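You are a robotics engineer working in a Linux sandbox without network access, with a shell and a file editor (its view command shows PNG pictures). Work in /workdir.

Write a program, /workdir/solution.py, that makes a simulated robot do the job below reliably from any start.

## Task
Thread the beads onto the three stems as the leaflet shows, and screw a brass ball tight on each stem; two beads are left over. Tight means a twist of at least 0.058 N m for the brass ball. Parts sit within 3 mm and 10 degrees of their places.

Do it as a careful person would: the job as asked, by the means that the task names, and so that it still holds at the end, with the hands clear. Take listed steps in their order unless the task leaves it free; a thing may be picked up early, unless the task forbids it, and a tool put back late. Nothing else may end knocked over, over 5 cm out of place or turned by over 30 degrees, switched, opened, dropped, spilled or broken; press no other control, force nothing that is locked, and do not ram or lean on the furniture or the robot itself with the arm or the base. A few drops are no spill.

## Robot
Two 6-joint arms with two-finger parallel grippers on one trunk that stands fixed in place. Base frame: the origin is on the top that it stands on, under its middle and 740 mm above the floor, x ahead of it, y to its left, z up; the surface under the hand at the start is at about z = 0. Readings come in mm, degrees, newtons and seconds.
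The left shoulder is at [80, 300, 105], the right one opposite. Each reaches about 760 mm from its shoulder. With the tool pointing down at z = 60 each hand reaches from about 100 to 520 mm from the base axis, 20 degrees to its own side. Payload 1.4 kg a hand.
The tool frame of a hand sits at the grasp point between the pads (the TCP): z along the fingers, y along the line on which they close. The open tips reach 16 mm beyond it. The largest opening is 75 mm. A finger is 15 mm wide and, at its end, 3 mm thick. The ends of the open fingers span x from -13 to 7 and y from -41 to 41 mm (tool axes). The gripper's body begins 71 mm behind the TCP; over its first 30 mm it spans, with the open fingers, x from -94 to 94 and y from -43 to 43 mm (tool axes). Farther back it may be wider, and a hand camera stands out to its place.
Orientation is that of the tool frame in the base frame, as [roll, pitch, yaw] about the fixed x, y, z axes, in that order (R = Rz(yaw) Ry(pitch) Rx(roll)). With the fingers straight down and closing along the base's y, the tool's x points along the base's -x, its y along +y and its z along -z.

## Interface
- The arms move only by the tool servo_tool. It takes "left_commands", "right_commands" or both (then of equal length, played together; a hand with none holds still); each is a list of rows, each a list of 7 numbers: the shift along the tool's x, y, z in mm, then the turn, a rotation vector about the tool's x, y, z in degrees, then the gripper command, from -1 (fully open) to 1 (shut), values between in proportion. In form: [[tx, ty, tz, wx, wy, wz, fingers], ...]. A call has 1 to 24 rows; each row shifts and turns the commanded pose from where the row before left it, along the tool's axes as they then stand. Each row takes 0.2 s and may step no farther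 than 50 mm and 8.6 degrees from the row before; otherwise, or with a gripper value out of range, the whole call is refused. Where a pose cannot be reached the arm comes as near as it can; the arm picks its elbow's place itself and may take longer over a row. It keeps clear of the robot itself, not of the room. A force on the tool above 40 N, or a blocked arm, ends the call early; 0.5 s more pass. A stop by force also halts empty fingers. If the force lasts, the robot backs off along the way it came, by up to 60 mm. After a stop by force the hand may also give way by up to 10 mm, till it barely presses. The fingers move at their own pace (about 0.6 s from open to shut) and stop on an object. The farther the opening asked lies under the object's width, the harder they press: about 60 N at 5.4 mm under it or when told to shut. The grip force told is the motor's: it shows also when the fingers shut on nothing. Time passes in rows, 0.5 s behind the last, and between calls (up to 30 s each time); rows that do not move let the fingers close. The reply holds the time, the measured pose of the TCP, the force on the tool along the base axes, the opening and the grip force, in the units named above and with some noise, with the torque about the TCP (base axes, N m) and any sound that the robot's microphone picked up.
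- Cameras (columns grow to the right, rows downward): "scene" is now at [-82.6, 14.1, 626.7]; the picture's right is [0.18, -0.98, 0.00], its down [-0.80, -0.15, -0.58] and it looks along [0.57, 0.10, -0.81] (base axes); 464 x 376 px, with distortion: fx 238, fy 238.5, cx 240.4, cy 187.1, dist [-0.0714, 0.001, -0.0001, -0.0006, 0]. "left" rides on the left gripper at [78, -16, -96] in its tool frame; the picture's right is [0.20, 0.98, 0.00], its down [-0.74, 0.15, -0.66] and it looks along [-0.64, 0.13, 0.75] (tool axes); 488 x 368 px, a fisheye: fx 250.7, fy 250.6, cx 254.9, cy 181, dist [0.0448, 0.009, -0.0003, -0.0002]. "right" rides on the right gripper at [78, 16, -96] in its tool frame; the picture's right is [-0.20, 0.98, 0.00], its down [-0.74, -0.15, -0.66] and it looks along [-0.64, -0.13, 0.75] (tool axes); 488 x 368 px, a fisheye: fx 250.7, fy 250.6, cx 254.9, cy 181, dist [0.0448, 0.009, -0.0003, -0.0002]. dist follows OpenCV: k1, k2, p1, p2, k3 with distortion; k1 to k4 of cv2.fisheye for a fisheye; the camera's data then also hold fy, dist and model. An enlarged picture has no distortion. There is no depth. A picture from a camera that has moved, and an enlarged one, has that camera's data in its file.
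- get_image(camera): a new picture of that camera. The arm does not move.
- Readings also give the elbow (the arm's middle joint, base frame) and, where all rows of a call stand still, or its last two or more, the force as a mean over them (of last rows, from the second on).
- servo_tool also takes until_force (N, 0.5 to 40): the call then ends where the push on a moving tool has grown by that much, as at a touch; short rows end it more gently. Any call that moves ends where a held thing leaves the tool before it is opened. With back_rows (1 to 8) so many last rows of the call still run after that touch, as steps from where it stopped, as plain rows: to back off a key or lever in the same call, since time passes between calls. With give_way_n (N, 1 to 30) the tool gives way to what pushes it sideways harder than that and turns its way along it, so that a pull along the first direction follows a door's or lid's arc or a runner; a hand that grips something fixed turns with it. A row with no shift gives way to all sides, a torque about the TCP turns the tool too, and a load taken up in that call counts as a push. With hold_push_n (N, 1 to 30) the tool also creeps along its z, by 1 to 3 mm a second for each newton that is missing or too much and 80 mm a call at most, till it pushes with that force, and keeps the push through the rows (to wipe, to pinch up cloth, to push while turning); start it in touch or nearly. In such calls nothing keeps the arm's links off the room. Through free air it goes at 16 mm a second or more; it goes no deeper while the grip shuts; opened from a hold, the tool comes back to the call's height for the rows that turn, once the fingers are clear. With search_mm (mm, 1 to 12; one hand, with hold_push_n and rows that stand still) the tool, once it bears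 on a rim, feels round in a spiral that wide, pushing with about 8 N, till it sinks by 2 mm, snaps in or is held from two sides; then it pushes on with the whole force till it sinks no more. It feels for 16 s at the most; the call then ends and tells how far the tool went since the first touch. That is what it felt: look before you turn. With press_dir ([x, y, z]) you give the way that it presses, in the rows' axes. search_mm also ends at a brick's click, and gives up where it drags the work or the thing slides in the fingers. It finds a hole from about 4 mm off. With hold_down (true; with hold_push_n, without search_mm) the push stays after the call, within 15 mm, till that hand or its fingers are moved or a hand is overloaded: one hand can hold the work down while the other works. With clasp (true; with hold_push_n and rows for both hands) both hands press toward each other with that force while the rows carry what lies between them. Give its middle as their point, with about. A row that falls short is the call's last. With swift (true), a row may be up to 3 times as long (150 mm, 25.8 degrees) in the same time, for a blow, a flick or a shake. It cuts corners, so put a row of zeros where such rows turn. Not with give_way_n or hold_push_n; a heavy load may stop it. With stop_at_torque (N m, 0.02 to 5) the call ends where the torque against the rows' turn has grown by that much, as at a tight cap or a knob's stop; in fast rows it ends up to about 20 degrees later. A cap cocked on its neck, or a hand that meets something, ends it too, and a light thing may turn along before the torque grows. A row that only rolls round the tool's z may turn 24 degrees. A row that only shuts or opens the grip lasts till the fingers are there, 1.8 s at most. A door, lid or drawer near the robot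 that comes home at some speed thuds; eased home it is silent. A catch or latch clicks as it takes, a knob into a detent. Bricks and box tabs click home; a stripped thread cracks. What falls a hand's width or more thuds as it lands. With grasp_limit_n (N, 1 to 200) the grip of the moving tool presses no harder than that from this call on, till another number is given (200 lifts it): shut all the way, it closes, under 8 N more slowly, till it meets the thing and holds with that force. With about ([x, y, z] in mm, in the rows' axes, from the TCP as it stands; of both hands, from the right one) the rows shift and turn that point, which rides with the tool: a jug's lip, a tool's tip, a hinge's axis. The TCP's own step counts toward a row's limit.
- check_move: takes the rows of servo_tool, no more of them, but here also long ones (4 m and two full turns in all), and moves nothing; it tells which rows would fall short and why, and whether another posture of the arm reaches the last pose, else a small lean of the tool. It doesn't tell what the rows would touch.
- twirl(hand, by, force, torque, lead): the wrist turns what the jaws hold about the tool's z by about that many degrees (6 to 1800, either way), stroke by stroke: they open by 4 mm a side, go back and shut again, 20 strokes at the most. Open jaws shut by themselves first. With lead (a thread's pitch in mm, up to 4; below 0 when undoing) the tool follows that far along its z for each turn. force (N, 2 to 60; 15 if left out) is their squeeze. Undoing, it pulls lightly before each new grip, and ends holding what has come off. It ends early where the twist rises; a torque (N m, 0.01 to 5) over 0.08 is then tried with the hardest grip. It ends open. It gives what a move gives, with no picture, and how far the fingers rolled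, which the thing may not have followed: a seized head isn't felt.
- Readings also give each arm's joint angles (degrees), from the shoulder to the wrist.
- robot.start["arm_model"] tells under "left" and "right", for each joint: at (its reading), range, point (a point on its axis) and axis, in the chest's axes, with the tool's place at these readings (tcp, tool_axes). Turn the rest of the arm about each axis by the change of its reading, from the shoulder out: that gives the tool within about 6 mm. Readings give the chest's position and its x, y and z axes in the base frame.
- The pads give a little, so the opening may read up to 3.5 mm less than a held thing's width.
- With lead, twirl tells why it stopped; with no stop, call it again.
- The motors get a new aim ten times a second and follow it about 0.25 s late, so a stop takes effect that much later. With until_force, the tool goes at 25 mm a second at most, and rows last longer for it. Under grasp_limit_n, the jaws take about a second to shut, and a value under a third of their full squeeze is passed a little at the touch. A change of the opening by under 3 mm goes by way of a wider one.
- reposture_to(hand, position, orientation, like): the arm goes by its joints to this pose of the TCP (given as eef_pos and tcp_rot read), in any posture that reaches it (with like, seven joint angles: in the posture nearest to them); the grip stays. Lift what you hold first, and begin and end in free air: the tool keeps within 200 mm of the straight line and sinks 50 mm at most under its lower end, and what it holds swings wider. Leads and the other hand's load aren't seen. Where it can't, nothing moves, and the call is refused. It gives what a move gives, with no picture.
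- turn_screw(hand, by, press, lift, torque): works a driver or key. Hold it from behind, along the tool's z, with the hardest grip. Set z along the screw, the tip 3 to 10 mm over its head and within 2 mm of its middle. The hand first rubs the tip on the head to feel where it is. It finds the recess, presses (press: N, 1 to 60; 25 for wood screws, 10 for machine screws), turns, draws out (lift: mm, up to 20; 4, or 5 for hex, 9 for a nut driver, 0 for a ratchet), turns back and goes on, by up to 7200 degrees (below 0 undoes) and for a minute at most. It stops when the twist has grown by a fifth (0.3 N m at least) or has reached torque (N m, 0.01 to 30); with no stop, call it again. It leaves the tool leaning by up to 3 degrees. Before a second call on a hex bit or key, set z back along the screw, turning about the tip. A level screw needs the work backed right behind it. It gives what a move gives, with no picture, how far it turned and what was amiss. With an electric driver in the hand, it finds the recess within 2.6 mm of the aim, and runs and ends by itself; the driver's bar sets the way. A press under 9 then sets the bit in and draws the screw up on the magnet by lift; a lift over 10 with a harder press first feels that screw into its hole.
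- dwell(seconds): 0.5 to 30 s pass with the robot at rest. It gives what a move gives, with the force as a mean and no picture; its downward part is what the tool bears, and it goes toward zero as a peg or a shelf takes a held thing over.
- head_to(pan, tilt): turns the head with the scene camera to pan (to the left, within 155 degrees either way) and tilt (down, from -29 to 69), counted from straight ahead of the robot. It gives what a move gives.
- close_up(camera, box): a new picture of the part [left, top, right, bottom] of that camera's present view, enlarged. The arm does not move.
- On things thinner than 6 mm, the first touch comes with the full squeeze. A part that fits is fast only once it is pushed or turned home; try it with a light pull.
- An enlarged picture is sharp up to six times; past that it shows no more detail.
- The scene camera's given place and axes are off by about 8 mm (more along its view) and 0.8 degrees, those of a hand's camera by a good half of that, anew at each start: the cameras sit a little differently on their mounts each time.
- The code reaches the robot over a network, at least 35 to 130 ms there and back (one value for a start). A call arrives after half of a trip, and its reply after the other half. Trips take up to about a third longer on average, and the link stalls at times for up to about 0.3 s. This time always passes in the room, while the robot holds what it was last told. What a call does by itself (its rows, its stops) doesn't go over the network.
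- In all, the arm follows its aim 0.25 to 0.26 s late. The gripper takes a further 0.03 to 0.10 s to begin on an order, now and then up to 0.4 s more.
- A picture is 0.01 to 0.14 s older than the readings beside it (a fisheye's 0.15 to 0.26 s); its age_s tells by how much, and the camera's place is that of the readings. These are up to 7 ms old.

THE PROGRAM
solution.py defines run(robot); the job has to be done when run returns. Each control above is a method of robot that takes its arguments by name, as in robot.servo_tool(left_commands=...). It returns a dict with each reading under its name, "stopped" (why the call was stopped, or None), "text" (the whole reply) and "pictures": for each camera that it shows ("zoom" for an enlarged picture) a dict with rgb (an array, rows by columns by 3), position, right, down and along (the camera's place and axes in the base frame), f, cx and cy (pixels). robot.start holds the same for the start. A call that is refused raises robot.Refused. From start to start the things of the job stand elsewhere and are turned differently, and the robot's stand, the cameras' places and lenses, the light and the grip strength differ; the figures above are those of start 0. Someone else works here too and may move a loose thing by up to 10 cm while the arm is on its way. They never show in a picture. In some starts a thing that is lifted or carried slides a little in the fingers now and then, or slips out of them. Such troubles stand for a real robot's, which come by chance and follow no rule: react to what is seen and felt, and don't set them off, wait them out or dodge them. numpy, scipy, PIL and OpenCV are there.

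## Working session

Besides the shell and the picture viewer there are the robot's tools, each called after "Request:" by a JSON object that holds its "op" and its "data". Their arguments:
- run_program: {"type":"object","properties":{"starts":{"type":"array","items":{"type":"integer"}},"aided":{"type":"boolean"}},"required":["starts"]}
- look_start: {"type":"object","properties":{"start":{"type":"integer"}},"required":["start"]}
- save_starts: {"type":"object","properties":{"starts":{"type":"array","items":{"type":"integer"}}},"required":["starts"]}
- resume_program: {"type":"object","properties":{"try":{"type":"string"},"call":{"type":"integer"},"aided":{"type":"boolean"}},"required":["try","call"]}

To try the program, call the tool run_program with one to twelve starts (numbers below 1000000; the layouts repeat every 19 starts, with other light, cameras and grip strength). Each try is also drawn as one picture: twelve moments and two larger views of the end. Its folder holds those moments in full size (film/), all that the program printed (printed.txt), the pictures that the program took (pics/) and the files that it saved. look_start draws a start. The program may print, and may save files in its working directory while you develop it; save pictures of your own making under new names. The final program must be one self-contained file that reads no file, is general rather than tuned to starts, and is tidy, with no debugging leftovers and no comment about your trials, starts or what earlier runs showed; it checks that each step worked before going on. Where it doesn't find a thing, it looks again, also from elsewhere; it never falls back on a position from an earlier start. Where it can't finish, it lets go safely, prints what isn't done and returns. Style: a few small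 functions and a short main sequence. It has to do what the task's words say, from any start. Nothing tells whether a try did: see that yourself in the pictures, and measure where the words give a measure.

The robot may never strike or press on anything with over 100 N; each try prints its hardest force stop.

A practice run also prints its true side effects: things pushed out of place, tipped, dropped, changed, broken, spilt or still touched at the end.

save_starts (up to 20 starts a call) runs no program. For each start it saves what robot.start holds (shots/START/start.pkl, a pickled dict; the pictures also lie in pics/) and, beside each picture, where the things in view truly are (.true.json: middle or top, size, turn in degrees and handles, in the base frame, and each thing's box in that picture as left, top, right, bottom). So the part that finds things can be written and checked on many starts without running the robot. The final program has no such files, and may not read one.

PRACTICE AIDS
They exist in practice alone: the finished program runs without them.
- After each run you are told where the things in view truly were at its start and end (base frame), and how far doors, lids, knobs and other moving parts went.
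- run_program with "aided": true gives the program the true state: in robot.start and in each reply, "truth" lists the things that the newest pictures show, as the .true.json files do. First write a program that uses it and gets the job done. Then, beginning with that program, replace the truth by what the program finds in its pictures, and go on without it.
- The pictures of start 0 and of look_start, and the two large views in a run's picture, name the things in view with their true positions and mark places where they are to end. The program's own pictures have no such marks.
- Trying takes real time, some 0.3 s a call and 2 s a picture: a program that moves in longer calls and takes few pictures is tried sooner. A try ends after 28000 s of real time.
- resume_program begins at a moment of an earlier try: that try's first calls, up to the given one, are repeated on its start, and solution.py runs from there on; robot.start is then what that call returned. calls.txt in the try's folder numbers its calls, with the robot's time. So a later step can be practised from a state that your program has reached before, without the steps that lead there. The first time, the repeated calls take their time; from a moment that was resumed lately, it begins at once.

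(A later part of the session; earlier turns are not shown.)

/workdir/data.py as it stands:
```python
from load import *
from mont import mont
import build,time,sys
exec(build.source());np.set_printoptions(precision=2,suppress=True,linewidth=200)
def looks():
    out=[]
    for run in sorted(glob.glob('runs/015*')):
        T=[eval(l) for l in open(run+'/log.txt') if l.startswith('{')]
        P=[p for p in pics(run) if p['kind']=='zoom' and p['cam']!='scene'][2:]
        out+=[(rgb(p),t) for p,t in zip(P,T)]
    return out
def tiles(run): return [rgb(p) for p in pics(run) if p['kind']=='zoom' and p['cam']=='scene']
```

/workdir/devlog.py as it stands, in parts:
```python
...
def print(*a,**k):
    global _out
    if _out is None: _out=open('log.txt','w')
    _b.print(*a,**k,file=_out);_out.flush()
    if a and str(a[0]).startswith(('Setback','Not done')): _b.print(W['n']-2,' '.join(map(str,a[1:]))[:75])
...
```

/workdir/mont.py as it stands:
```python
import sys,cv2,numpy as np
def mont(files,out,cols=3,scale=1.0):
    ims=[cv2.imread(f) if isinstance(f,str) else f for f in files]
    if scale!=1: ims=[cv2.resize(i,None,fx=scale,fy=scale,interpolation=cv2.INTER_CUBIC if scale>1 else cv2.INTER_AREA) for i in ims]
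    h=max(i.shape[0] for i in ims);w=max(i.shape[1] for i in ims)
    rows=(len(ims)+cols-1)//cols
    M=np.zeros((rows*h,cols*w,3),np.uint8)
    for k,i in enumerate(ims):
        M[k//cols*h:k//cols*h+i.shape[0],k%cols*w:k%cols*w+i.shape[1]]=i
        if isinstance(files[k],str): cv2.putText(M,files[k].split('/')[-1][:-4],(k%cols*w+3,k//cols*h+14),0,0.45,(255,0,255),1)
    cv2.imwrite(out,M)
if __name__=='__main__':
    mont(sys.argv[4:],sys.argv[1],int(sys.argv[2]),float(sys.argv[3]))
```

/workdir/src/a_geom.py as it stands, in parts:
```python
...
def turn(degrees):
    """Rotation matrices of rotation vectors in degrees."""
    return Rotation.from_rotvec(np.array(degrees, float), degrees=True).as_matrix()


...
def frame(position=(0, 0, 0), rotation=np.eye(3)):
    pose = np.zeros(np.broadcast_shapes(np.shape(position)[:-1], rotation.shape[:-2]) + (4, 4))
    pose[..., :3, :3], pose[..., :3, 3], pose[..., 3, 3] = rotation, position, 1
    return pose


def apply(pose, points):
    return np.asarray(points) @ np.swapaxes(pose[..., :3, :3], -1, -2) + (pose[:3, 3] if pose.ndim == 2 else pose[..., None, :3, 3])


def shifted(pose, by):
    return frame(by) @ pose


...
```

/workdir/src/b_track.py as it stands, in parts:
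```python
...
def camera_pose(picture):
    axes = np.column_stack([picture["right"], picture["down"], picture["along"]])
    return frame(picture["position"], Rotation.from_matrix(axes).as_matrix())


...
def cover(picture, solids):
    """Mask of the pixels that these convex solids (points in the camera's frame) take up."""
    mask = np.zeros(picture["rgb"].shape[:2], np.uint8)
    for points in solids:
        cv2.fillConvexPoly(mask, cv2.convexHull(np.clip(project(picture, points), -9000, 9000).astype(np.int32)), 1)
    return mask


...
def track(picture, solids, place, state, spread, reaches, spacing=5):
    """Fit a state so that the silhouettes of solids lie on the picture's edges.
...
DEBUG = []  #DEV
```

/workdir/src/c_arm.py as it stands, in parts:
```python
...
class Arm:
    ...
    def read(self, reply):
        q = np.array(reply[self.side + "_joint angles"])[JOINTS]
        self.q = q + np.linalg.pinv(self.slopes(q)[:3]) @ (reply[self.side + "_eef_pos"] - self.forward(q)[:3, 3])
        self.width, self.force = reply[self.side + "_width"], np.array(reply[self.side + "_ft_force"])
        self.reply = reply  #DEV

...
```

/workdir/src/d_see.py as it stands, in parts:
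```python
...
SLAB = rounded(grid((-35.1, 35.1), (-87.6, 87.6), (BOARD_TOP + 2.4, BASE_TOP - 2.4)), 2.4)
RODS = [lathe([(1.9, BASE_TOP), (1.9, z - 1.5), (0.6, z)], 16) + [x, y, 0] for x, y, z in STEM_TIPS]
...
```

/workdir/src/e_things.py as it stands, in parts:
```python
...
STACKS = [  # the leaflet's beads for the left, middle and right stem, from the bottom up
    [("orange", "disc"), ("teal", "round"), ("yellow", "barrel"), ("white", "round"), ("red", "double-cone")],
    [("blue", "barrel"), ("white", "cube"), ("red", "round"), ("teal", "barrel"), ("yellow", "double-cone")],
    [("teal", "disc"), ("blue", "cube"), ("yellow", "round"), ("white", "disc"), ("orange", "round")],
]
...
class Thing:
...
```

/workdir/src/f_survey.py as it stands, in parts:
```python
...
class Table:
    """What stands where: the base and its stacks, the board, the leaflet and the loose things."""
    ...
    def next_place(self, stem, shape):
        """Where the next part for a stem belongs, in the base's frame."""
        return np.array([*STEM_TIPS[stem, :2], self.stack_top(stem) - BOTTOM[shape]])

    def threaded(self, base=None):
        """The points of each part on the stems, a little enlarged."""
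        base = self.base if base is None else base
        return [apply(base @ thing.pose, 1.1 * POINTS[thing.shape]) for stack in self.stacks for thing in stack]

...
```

View /workdir/v/a.png

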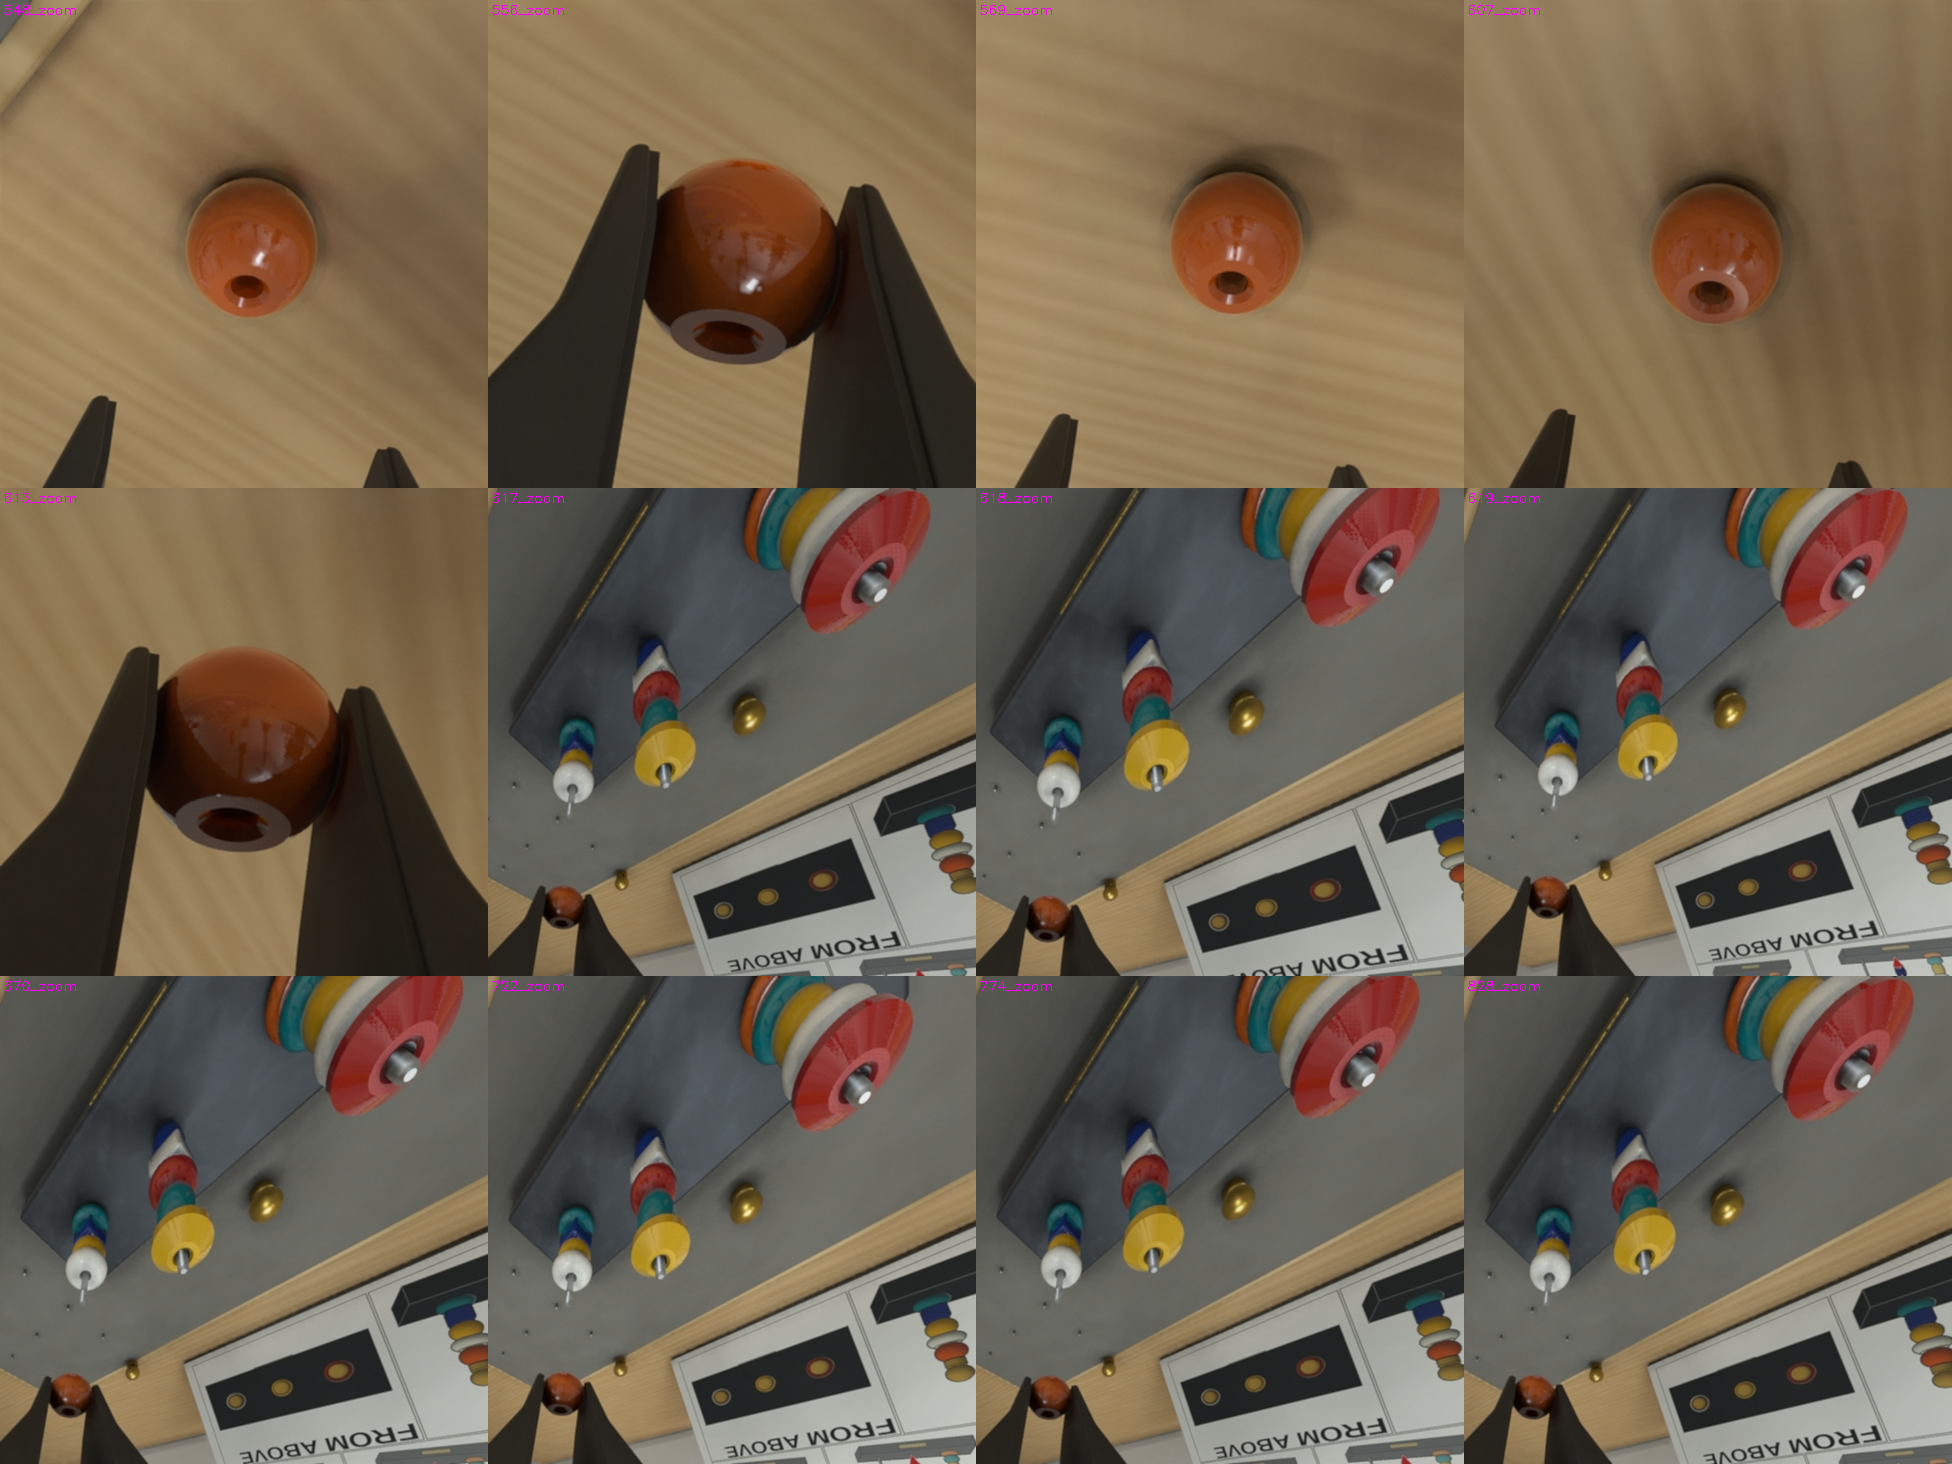

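```bash
cd /workdir && cat > t_b316.py <<'E'
exec(open('rp.py').read())
import json
def load_pic(run,n):
    p=json.load(open(f'{run}/kept/{n}_zoom.json'));p['rgb']=cv2.imread(f'{run}/kept/{n}_zoom.png')[...,::-1].copy();return p
def stacks_for(t,counts):
    for s,c in enumerate(counts):
        for k in STACKS[s][:c]: t.stacks[s].append(Thing(k,frame(t.next_place(s,k[1]))))
if __name__=='__main__':
  t=Table();t.base=frame([315.5,-45,0]);stacks_for(t,(5,5,4));ims=[]
  def bluer(inside,outside):
    d=outside-inside;return np.maximum(d.mean(-1),0)+np.maximum(d[...,0]-d[...,2],0)
  for n in (617,670,722):
    p=load_pic('runs/035_start316',n);cam=camera_pose(p)
    for step in (darker,differs,bluer):
        def place(x,masks):
            P=[inv(shifted(cam,x[:3])@frame(rotation=turn(x[3:])))@t.base]*4
            return (P,[cover(p,[apply(P[0]@inv(t.base),q) for q in t.threaded()])]*4) if masks else P
        x,_,f=track(p,[(SLAB,step)]+[(r,differs) for r in RODS],place,np.zeros(6),np.diag(np.array([10,10,10,3,3,3.])**2),(70,25,8,3,2))
        print(n,step.__name__,x,f);im=p['rgb'][...,::-1].copy()
        for u,g in zip(*DEBUG): cv2.circle(im,tuple(np.round(u*16).astype(int)),16,(0,255,0) if g else (0,0,255),-1,cv2.LINE_AA,4)
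        ims.append(im)
  mont(ims,'v/a.png',3,1.3)
E
export OMP_NUM_THREADS=1 OPENBLAS_NUM_THREADS=1; python3 t_b316.py; sed -n 160,194p runs/035_start315/calls.txt | awk '{printf "%s %s %s; ", $1,$2,$4}'; ls runs/035_start315/kept | grep png | sort -V | awk -F_ '$1>170&&$1<260' | tr '\n' ' '
```

```text
617 darker [ 13.7  -15.9  -14.33   1.82   0.66  -0.7 ] [0.88  nan  nan  nan]
617 differs [  6.54 -11.44   7.5    3.3    1.11  -0.15] [0.94  nan  nan  nan]
617 bluer [ 17.24 -14.92 -13.28   2.32   0.32  -1.48] [0.86  nan  nan  nan]
670 darker [ 14.43 -16.24 -13.73   2.04   0.73  -0.81] [0.85  nan  nan  nan]
670 differs [ 1.14 -3.83 15.77  2.64  0.7  -0.07] [0.9 nan nan nan]
670 bluer [ 18.22 -15.9  -12.55   2.7    0.49  -1.56] [0.84  nan  nan  nan]
722 darker [ 14.6  -17.03 -13.65   2.17   0.94  -0.78] [0.88  nan  nan  nan]
722 differs [ 0.9  -2.43 15.8   2.5   0.67 -0.09] [0.9 nan nan nan]
722 bluer [ 14.52 -16.07 -13.73   1.99   0.8   -0.84] [0.89  nan  nan  nan]
160 274.7 check_move; 161 277.1 servo_tool; 162 279.9 servo_tool; 163 281.3 servo_tool; 164 283.1 servo_tool; 165 285.9 servo_tool; 166 286.0 close_up; 167 288.3 check_move; 168 289.1 reposture_to; 169 291.1 servo_tool; 170 296.3 servo_tool; 171 299.1 servo_tool; 172 301.7 servo_tool; 173 303.1 servo_tool; 174 304.3 servo_tool; 175 307.1 servo_tool; 176 311.2 check_move; 177 311.4 check_move; 178 312.7 servo_tool; 179 313.5 reposture_to; 180 316.6 servo_tool; 181 316.6 close_up; 182 320.2 check_move; 183 322.2 servo_tool; 184 324.8 servo_tool; 185 326.2 servo_tool; 186 327.8 servo_tool; 187 328.6 reposture_to; 188 331.0 servo_tool; 189 331.8 reposture_to; 190 332.9 servo_tool; 191 338.3 servo_tool; 192 339.1 servo_tool; 193 339.2 get_image; 194 339.3 close_up; 173_zoom.png 176_zoom.png 185_zoom.png 193_zoom.png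 210_zoom.png 223_scene.png 224_zoom.png 225_zoom.png 226_zoom.png 227_zoom.png 228_zoom.png 229_zoom.png 230_zoom.png 231_zoom.png 232_zoom.png 233_zoom.png 238_zoom.png 245_zoom.png 253_zoom.png 
```

View /workdir/v/a.png

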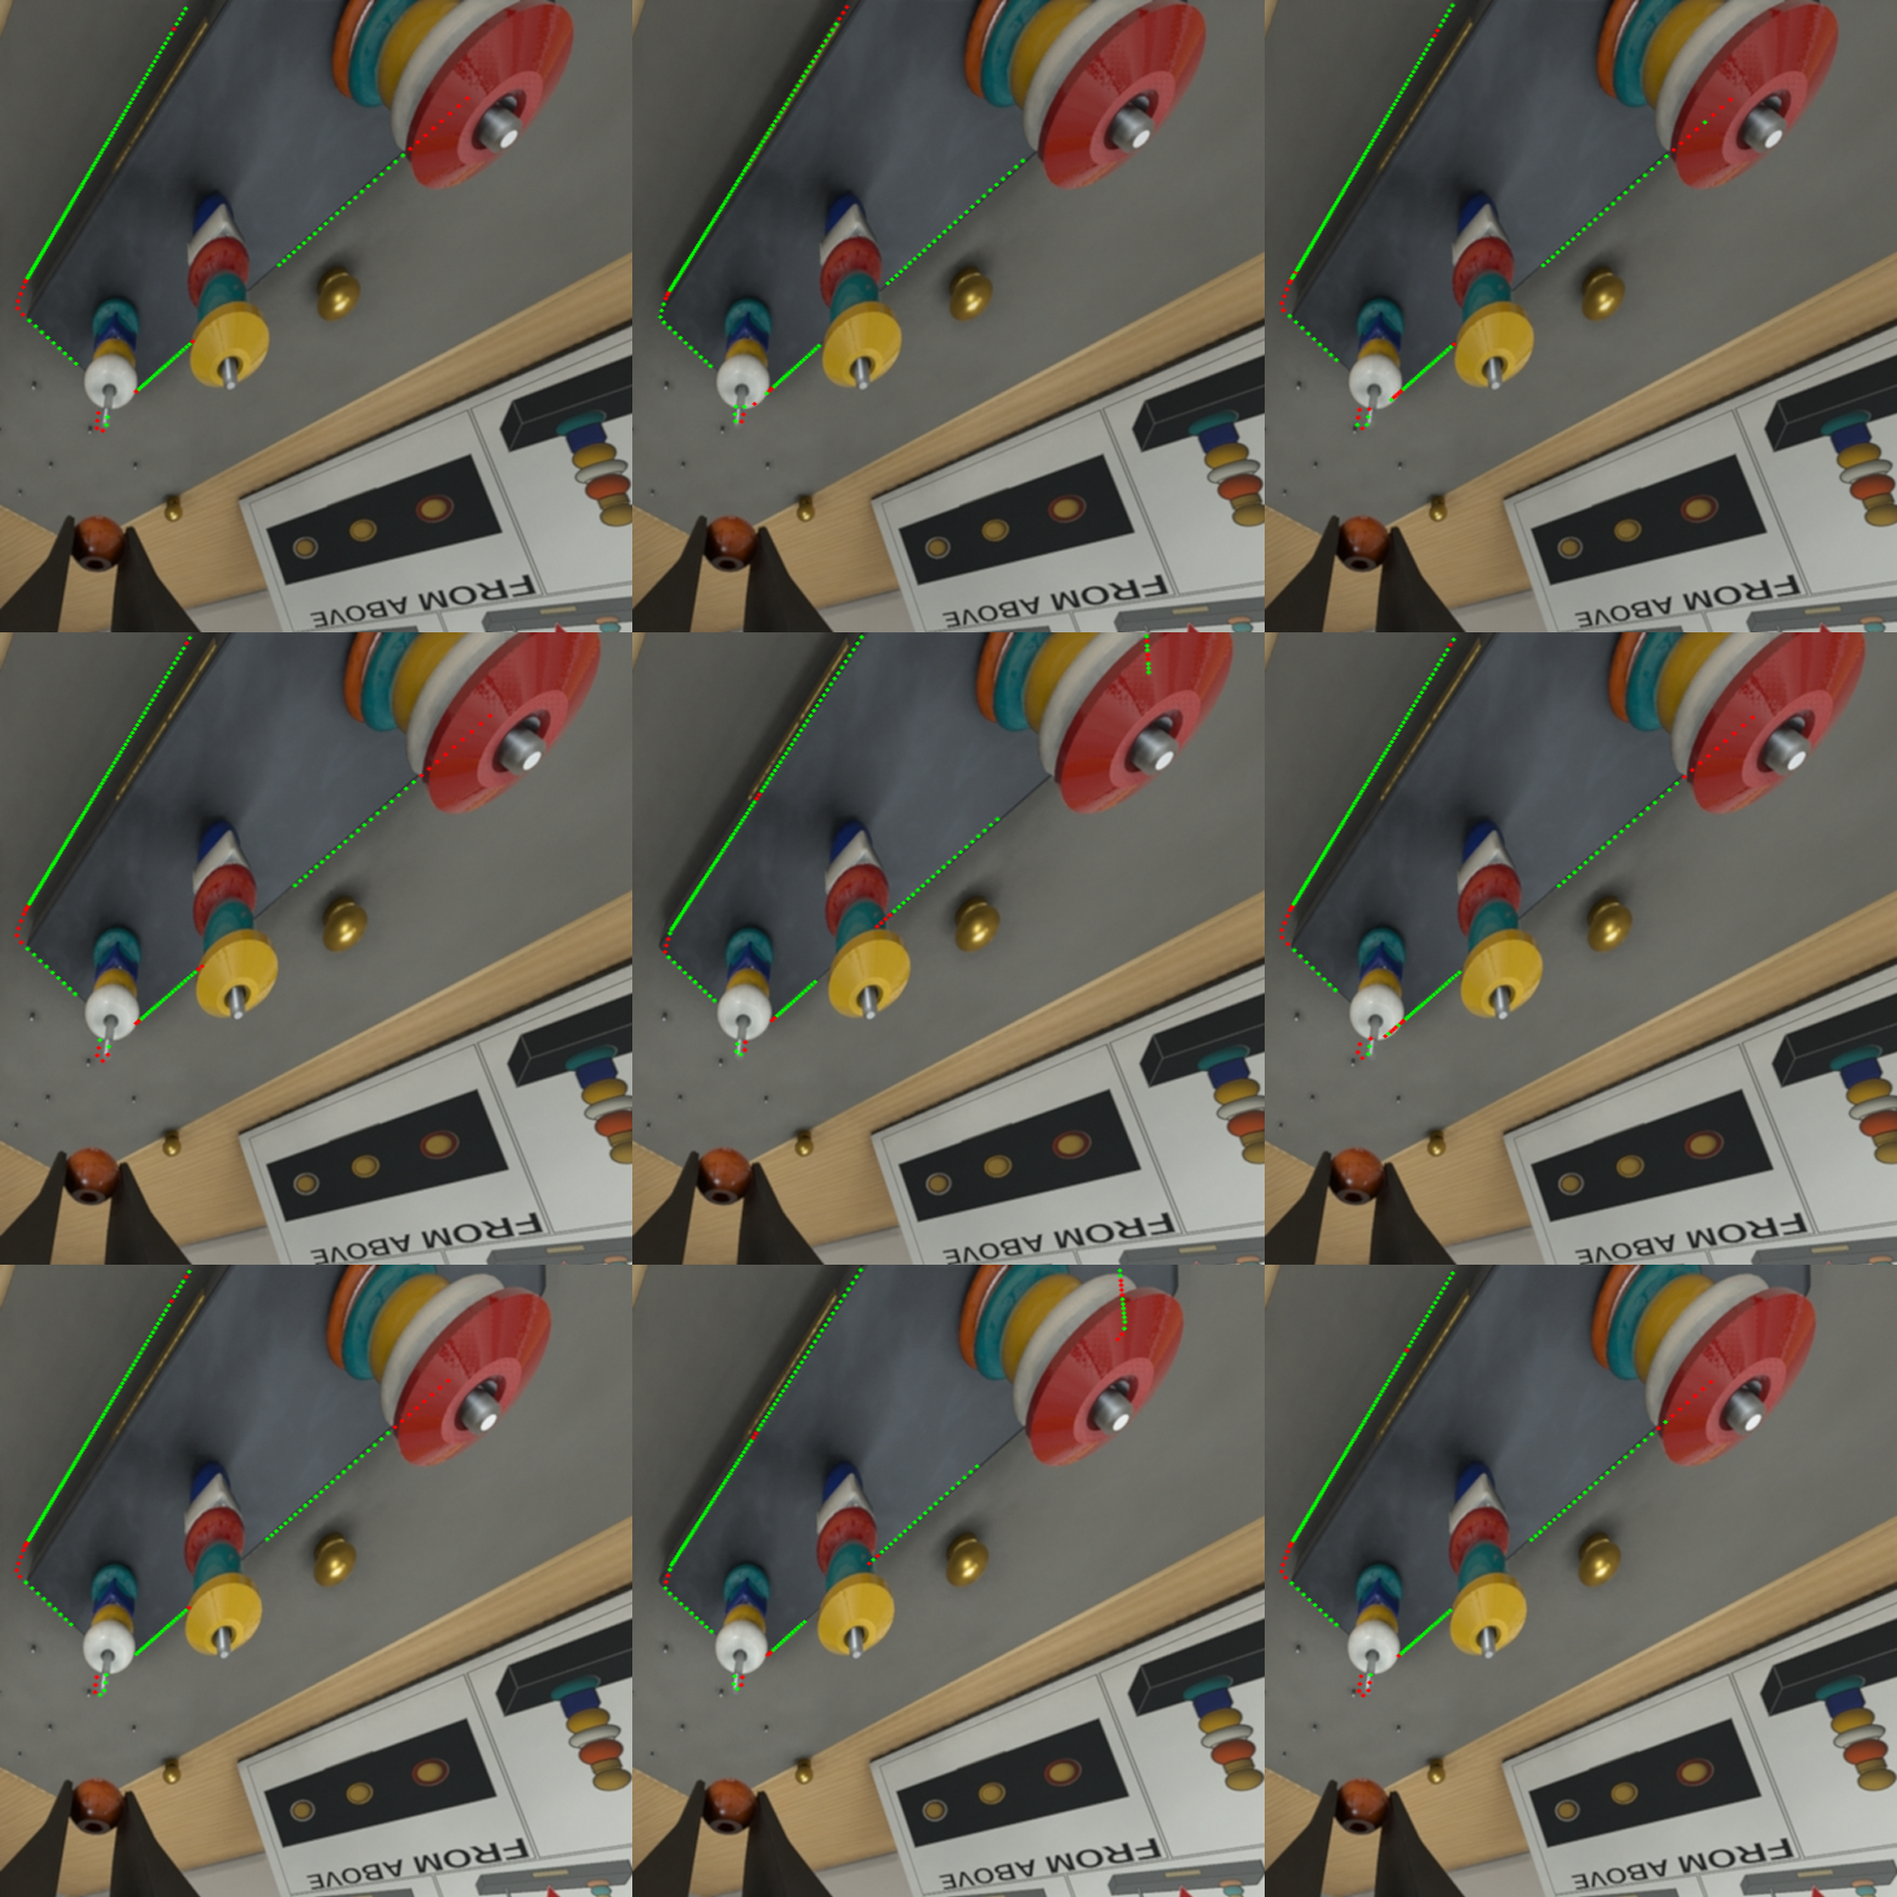

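```bash
cd /workdir/runs/035_start315/kept && for n in 185 193 210 238 245 253; do echo $n $(cat ${n}_zoom.json | cut -c1-140); done; python3 ../../../mont.py /workdir/v/a.png 4 1 185_zoom.png 193_zoom.png 210_zoom.png 223_scene.png 233_zoom.png 238_zoom.png 245_zoom.png 253_zoom.png; cd ../../035_start318; sed -n 300,600p calls.txt | awk '$4=="close_up"||$4=="get_image"{printf "%s:%s ", $1,$2}'; echo; ls kept | grep png | sort -V | awk -F_ '$1>330&&$1<700' | tr '\n' ' '
```

```text
185 {"position": [420.5, -381.1, 189.1], "right": [0.9952, -0.0682, -0.0694], "down": [-0.0468, -0.9611, 0.2721], "along": [-0.0853, -0.2675, -0
193 {"position": [414.5, -331.0, 175.1], "right": [0.9879, -0.155, 0.0021], "down": [-0.1279, -0.8074, 0.5761], "along": [-0.0876, -0.5693, -0.8
210 {"position": [81.3, -163.7, 100.7], "right": [-0.8731, 0.4656, 0.1447], "down": [0.2381, 0.1483, 0.9599], "along": [0.4255, 0.8725, -0.2403]
238 {"position": [171.1, -158.9, 253.4], "right": [-0.5089, 0.8517, 0.1254], "down": [0.3446, 0.0682, 0.9363], "along": [0.7888, 0.5197, -0.3281
245 {"position": [192.3, 56.2, 181.3], "right": [0.4752, 0.8688, -0.1399], "down": [0.1993, 0.0486, 0.9787], "along": [0.857, -0.493, -0.1501],
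253 {"position": [167.4, 87.0, 100.2], "right": [0.9861, -0.1194, -0.1152], "down": [0.0796, -0.2679, 0.9601], "along": [-0.1456, -0.956, -0.254
301:492.8 307:501.0 314:512.5 318:518.8 320:521.2 321:521.3 324:525.8 327:529.9 338:544.3 349:565.0 364:595.5 372:617.5 385:640.6 392:658.7 405:681.1 412:698.4 425:720.2 426:720.3 427:720.4 428:720.4 429:720.5 430:720.6 431:720.7 432:720.8 433:720.8 434:720.9 435:722.8 439:735.5 445:741.9 453:757.6 460:775.0 473:797.4 482:819.3 495:841.8 502:860.0 515:882.2 522:900.1 535:922.0 536:922.1 537:922.2 538:922.2 539:922.3 540:922.4 541:922.5 542:922.6 543:922.6 544:922.7 545:924.5 549:936.6 555:942.8 563:959.2 568:971.0 569:971.1 570:971.2 571:971.2 572:971.3 573:971.4 574:971.5 575:971.6 576:971.7 577:971.7 578:973.5 584:992.2 591:1004.7 
338_zoom.png 341_zoom.png 347_zoom.png 354_zoom.png 359_zoom.png 361_zoom.png 362_zoom.png 365_zoom.png 368_zoom.png 380_zoom.png 391_zoom.png 407_zoom.png 416_zoom.png 430_zoom.png 437_zoom.png 451_zoom.png 458_zoom.png 472_scene.png 473_zoom.png 474_zoom.png 475_zoom.png 476_zoom.png 477_zoom.png 478_zoom.png 479_zoom.png 480_zoom.png 481_zoom.png 482_zoom.png 486_zoom.png 492_zoom.png 500_zoom.png 508_zoom.png 521_zoom.png 531_zoom.png 544_zoom.png 552_zoom.png 565_zoom.png 573_zoom.png 586_scene.png 587_zoom.png 588_zoom.png 589_zoom.png 590_zoom.png 591_zoom.png 592_zoom.png 593_zoom.png 594_zoom.png 595_zoom.png 596_zoom.png 600_zoom.png 606_zoom.png 614_zoom.png 620_scene.png 621_zoom.png 622_zoom.png 623_zoom.png 624_zoom.png 625_zoom.png 626_zoom.png 627_zoom.png 628_zoom.png 629_zoom.png 630_zoom.png 636_zoom.png 643_zoom.png 661_zoom.png 671_zoom.png 676_zoom.png 678_zoom.png 679_zoom.png 683_zoom.png 686_zoom.png 694_zoom.png 
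```

View /workdir/v/a.png

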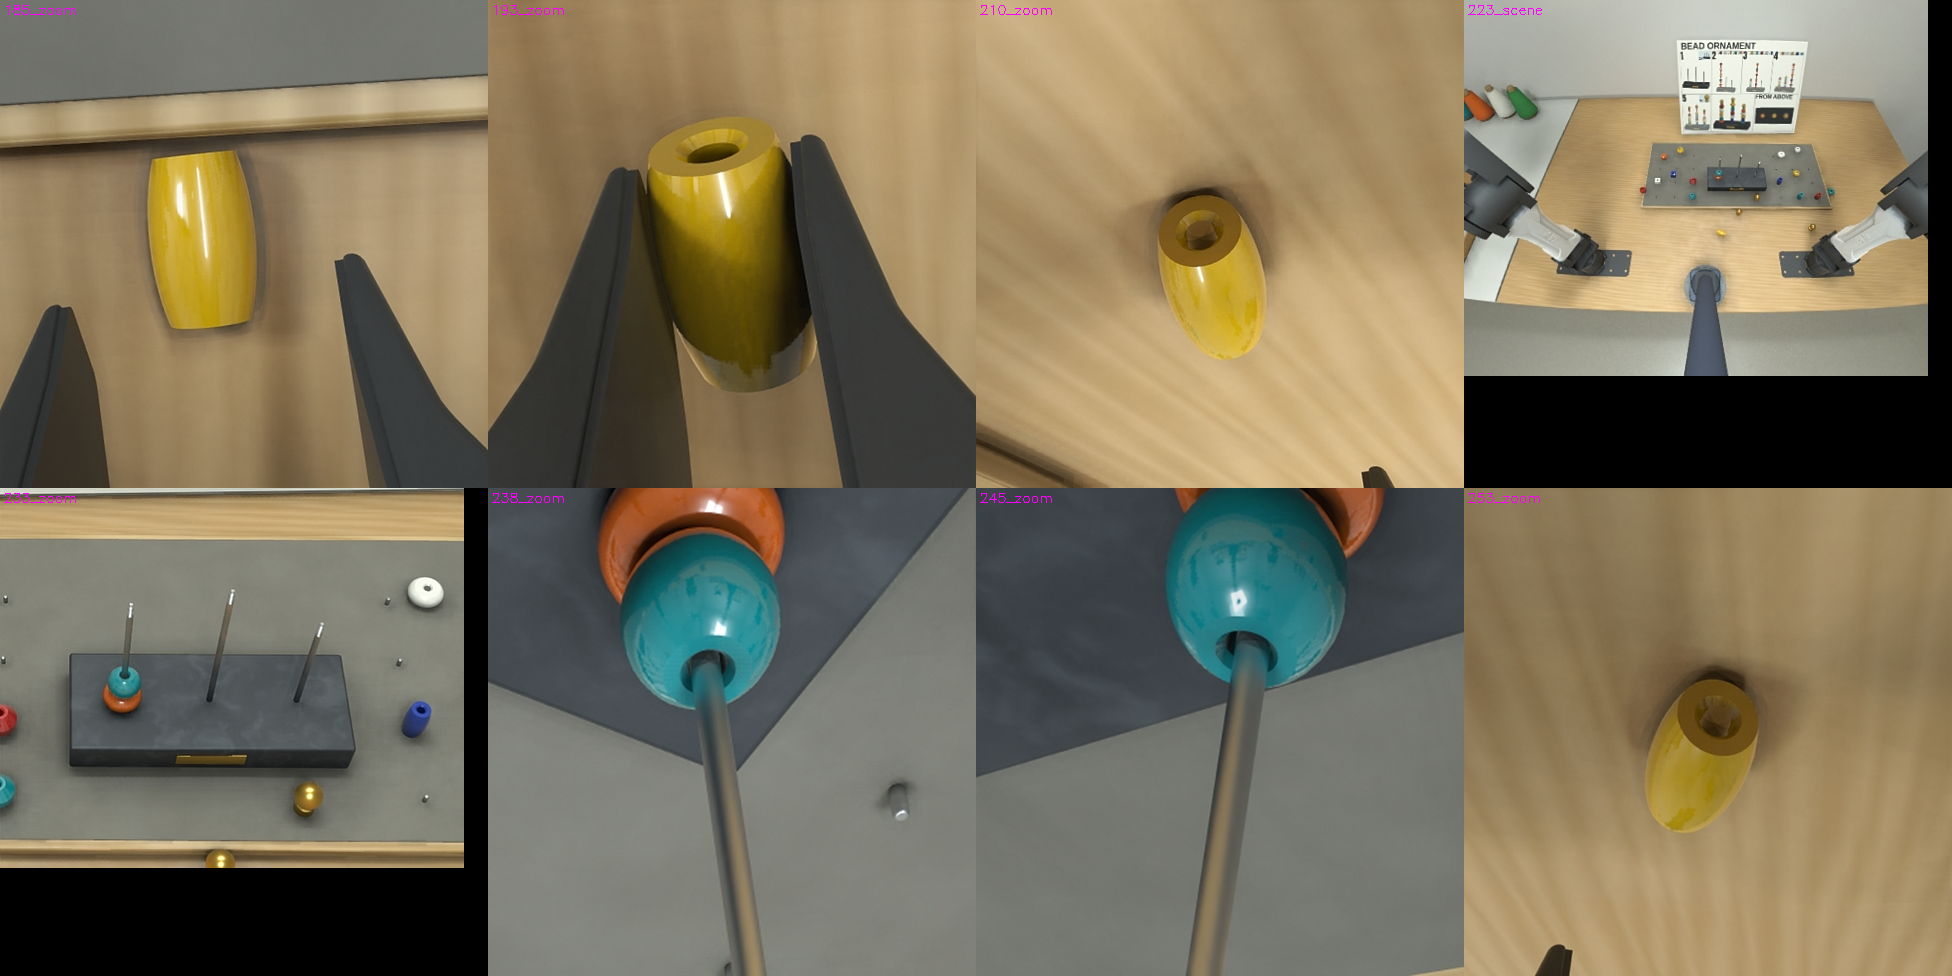

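```bash
cd /workdir && ls && cmp solution.py final_v1.py && wc -l src/*.py && ls runs | tail -30
```

```text
balls.pkl
base.py
basefits.pkl
basefits2.pkl
bound.pkl
build.py
cl.py
col.pkl
data.py
dev
devlog.py
e.py
e1.py
e2.py
e3.py
ed.py
ev.py
ev_hand.pkl
ev_hand0.pkl
ev_look.pkl
ev_look0.pkl
ev_stem.py
ev_sur.py
f.sh
final_v1.py
first.pkl
fitbase0.py
fitbase1.py
fitbase2.py
fits
fric.pkl
keep.sh
kin.py
kinfit.py
lay.py
layouts.pkl
lg.sh
load.py
mkresume.py
mont.py
pics
reach.pkl
rp.py
runs
sb.py
shots
solution.py
src
src_bak1
src_bak2
src_bak3
src_bak4
src_bak5
src_bak6
src_bak7
src_bak8
src_bak9
start0
survey.pkl
t_69.py
t_a.py
t_all.py
t_b.py
t_b316.py
t_balls.py
t_behind.py
t_big.py
t_both.py
t_cal.py
t_col.py
t_col2.py
t_col3.py
t_cube.py
t_dbg.py
t_drift.py
t_finger.py
t_fitcol.py
t_fitcol2.py
t_foot.py
t_fric.py
t_fric2.py
t_fric3.py
t_hover.py
t_hue.py
t_hue2.py
t_ik.py
t_joint.py
t_lean.py
t_looks.py
t_mask.py
t_moves.py
t_names.py
t_near.py
t_noise.py
t_p2.py
t_p3.py
t_plan.py
t_probe.py
t_prof.py
t_reach.py
t_rec.py
t_resur.py
t_route.py
t_route2.py
t_seq.py
t_slim.py
t_slim2.py
t_spot.py
t_st.py
t_stat.py
t_stroke.py
t_sur.py
t_tip.py
t_tr.py
t_txt.py
t_txt2.py
t_vert.py
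t_view.py
t_why.py
t_why2.py
t_x.py
t_zerr.py
tip.npy
v
   86 src/a_geom.py
  134 src/b_track.py
  182 src/c_arm.py
   78 src/d_see.py
  215 src/e_things.py
  187 src/f_survey.py
  244 src/g_plan.py
  121 src/h_move.py
  145 src/i_look.py
  274 src/j_job.py
 1666 total
032_start218
032_start221
032_start224
032_start225
032_start226
033_start215
033_start300
033_start301
033_start302
033_start303
033_start304
033_start305
033_start306
033_start307
033_start308
033_start309
033_start310
034_start215
035_start311
035_start312
035_start313
035_start314
035_start315
035_start316
035_start317
035_start318
035_start319
035_start320
035_start321
035_start322
```

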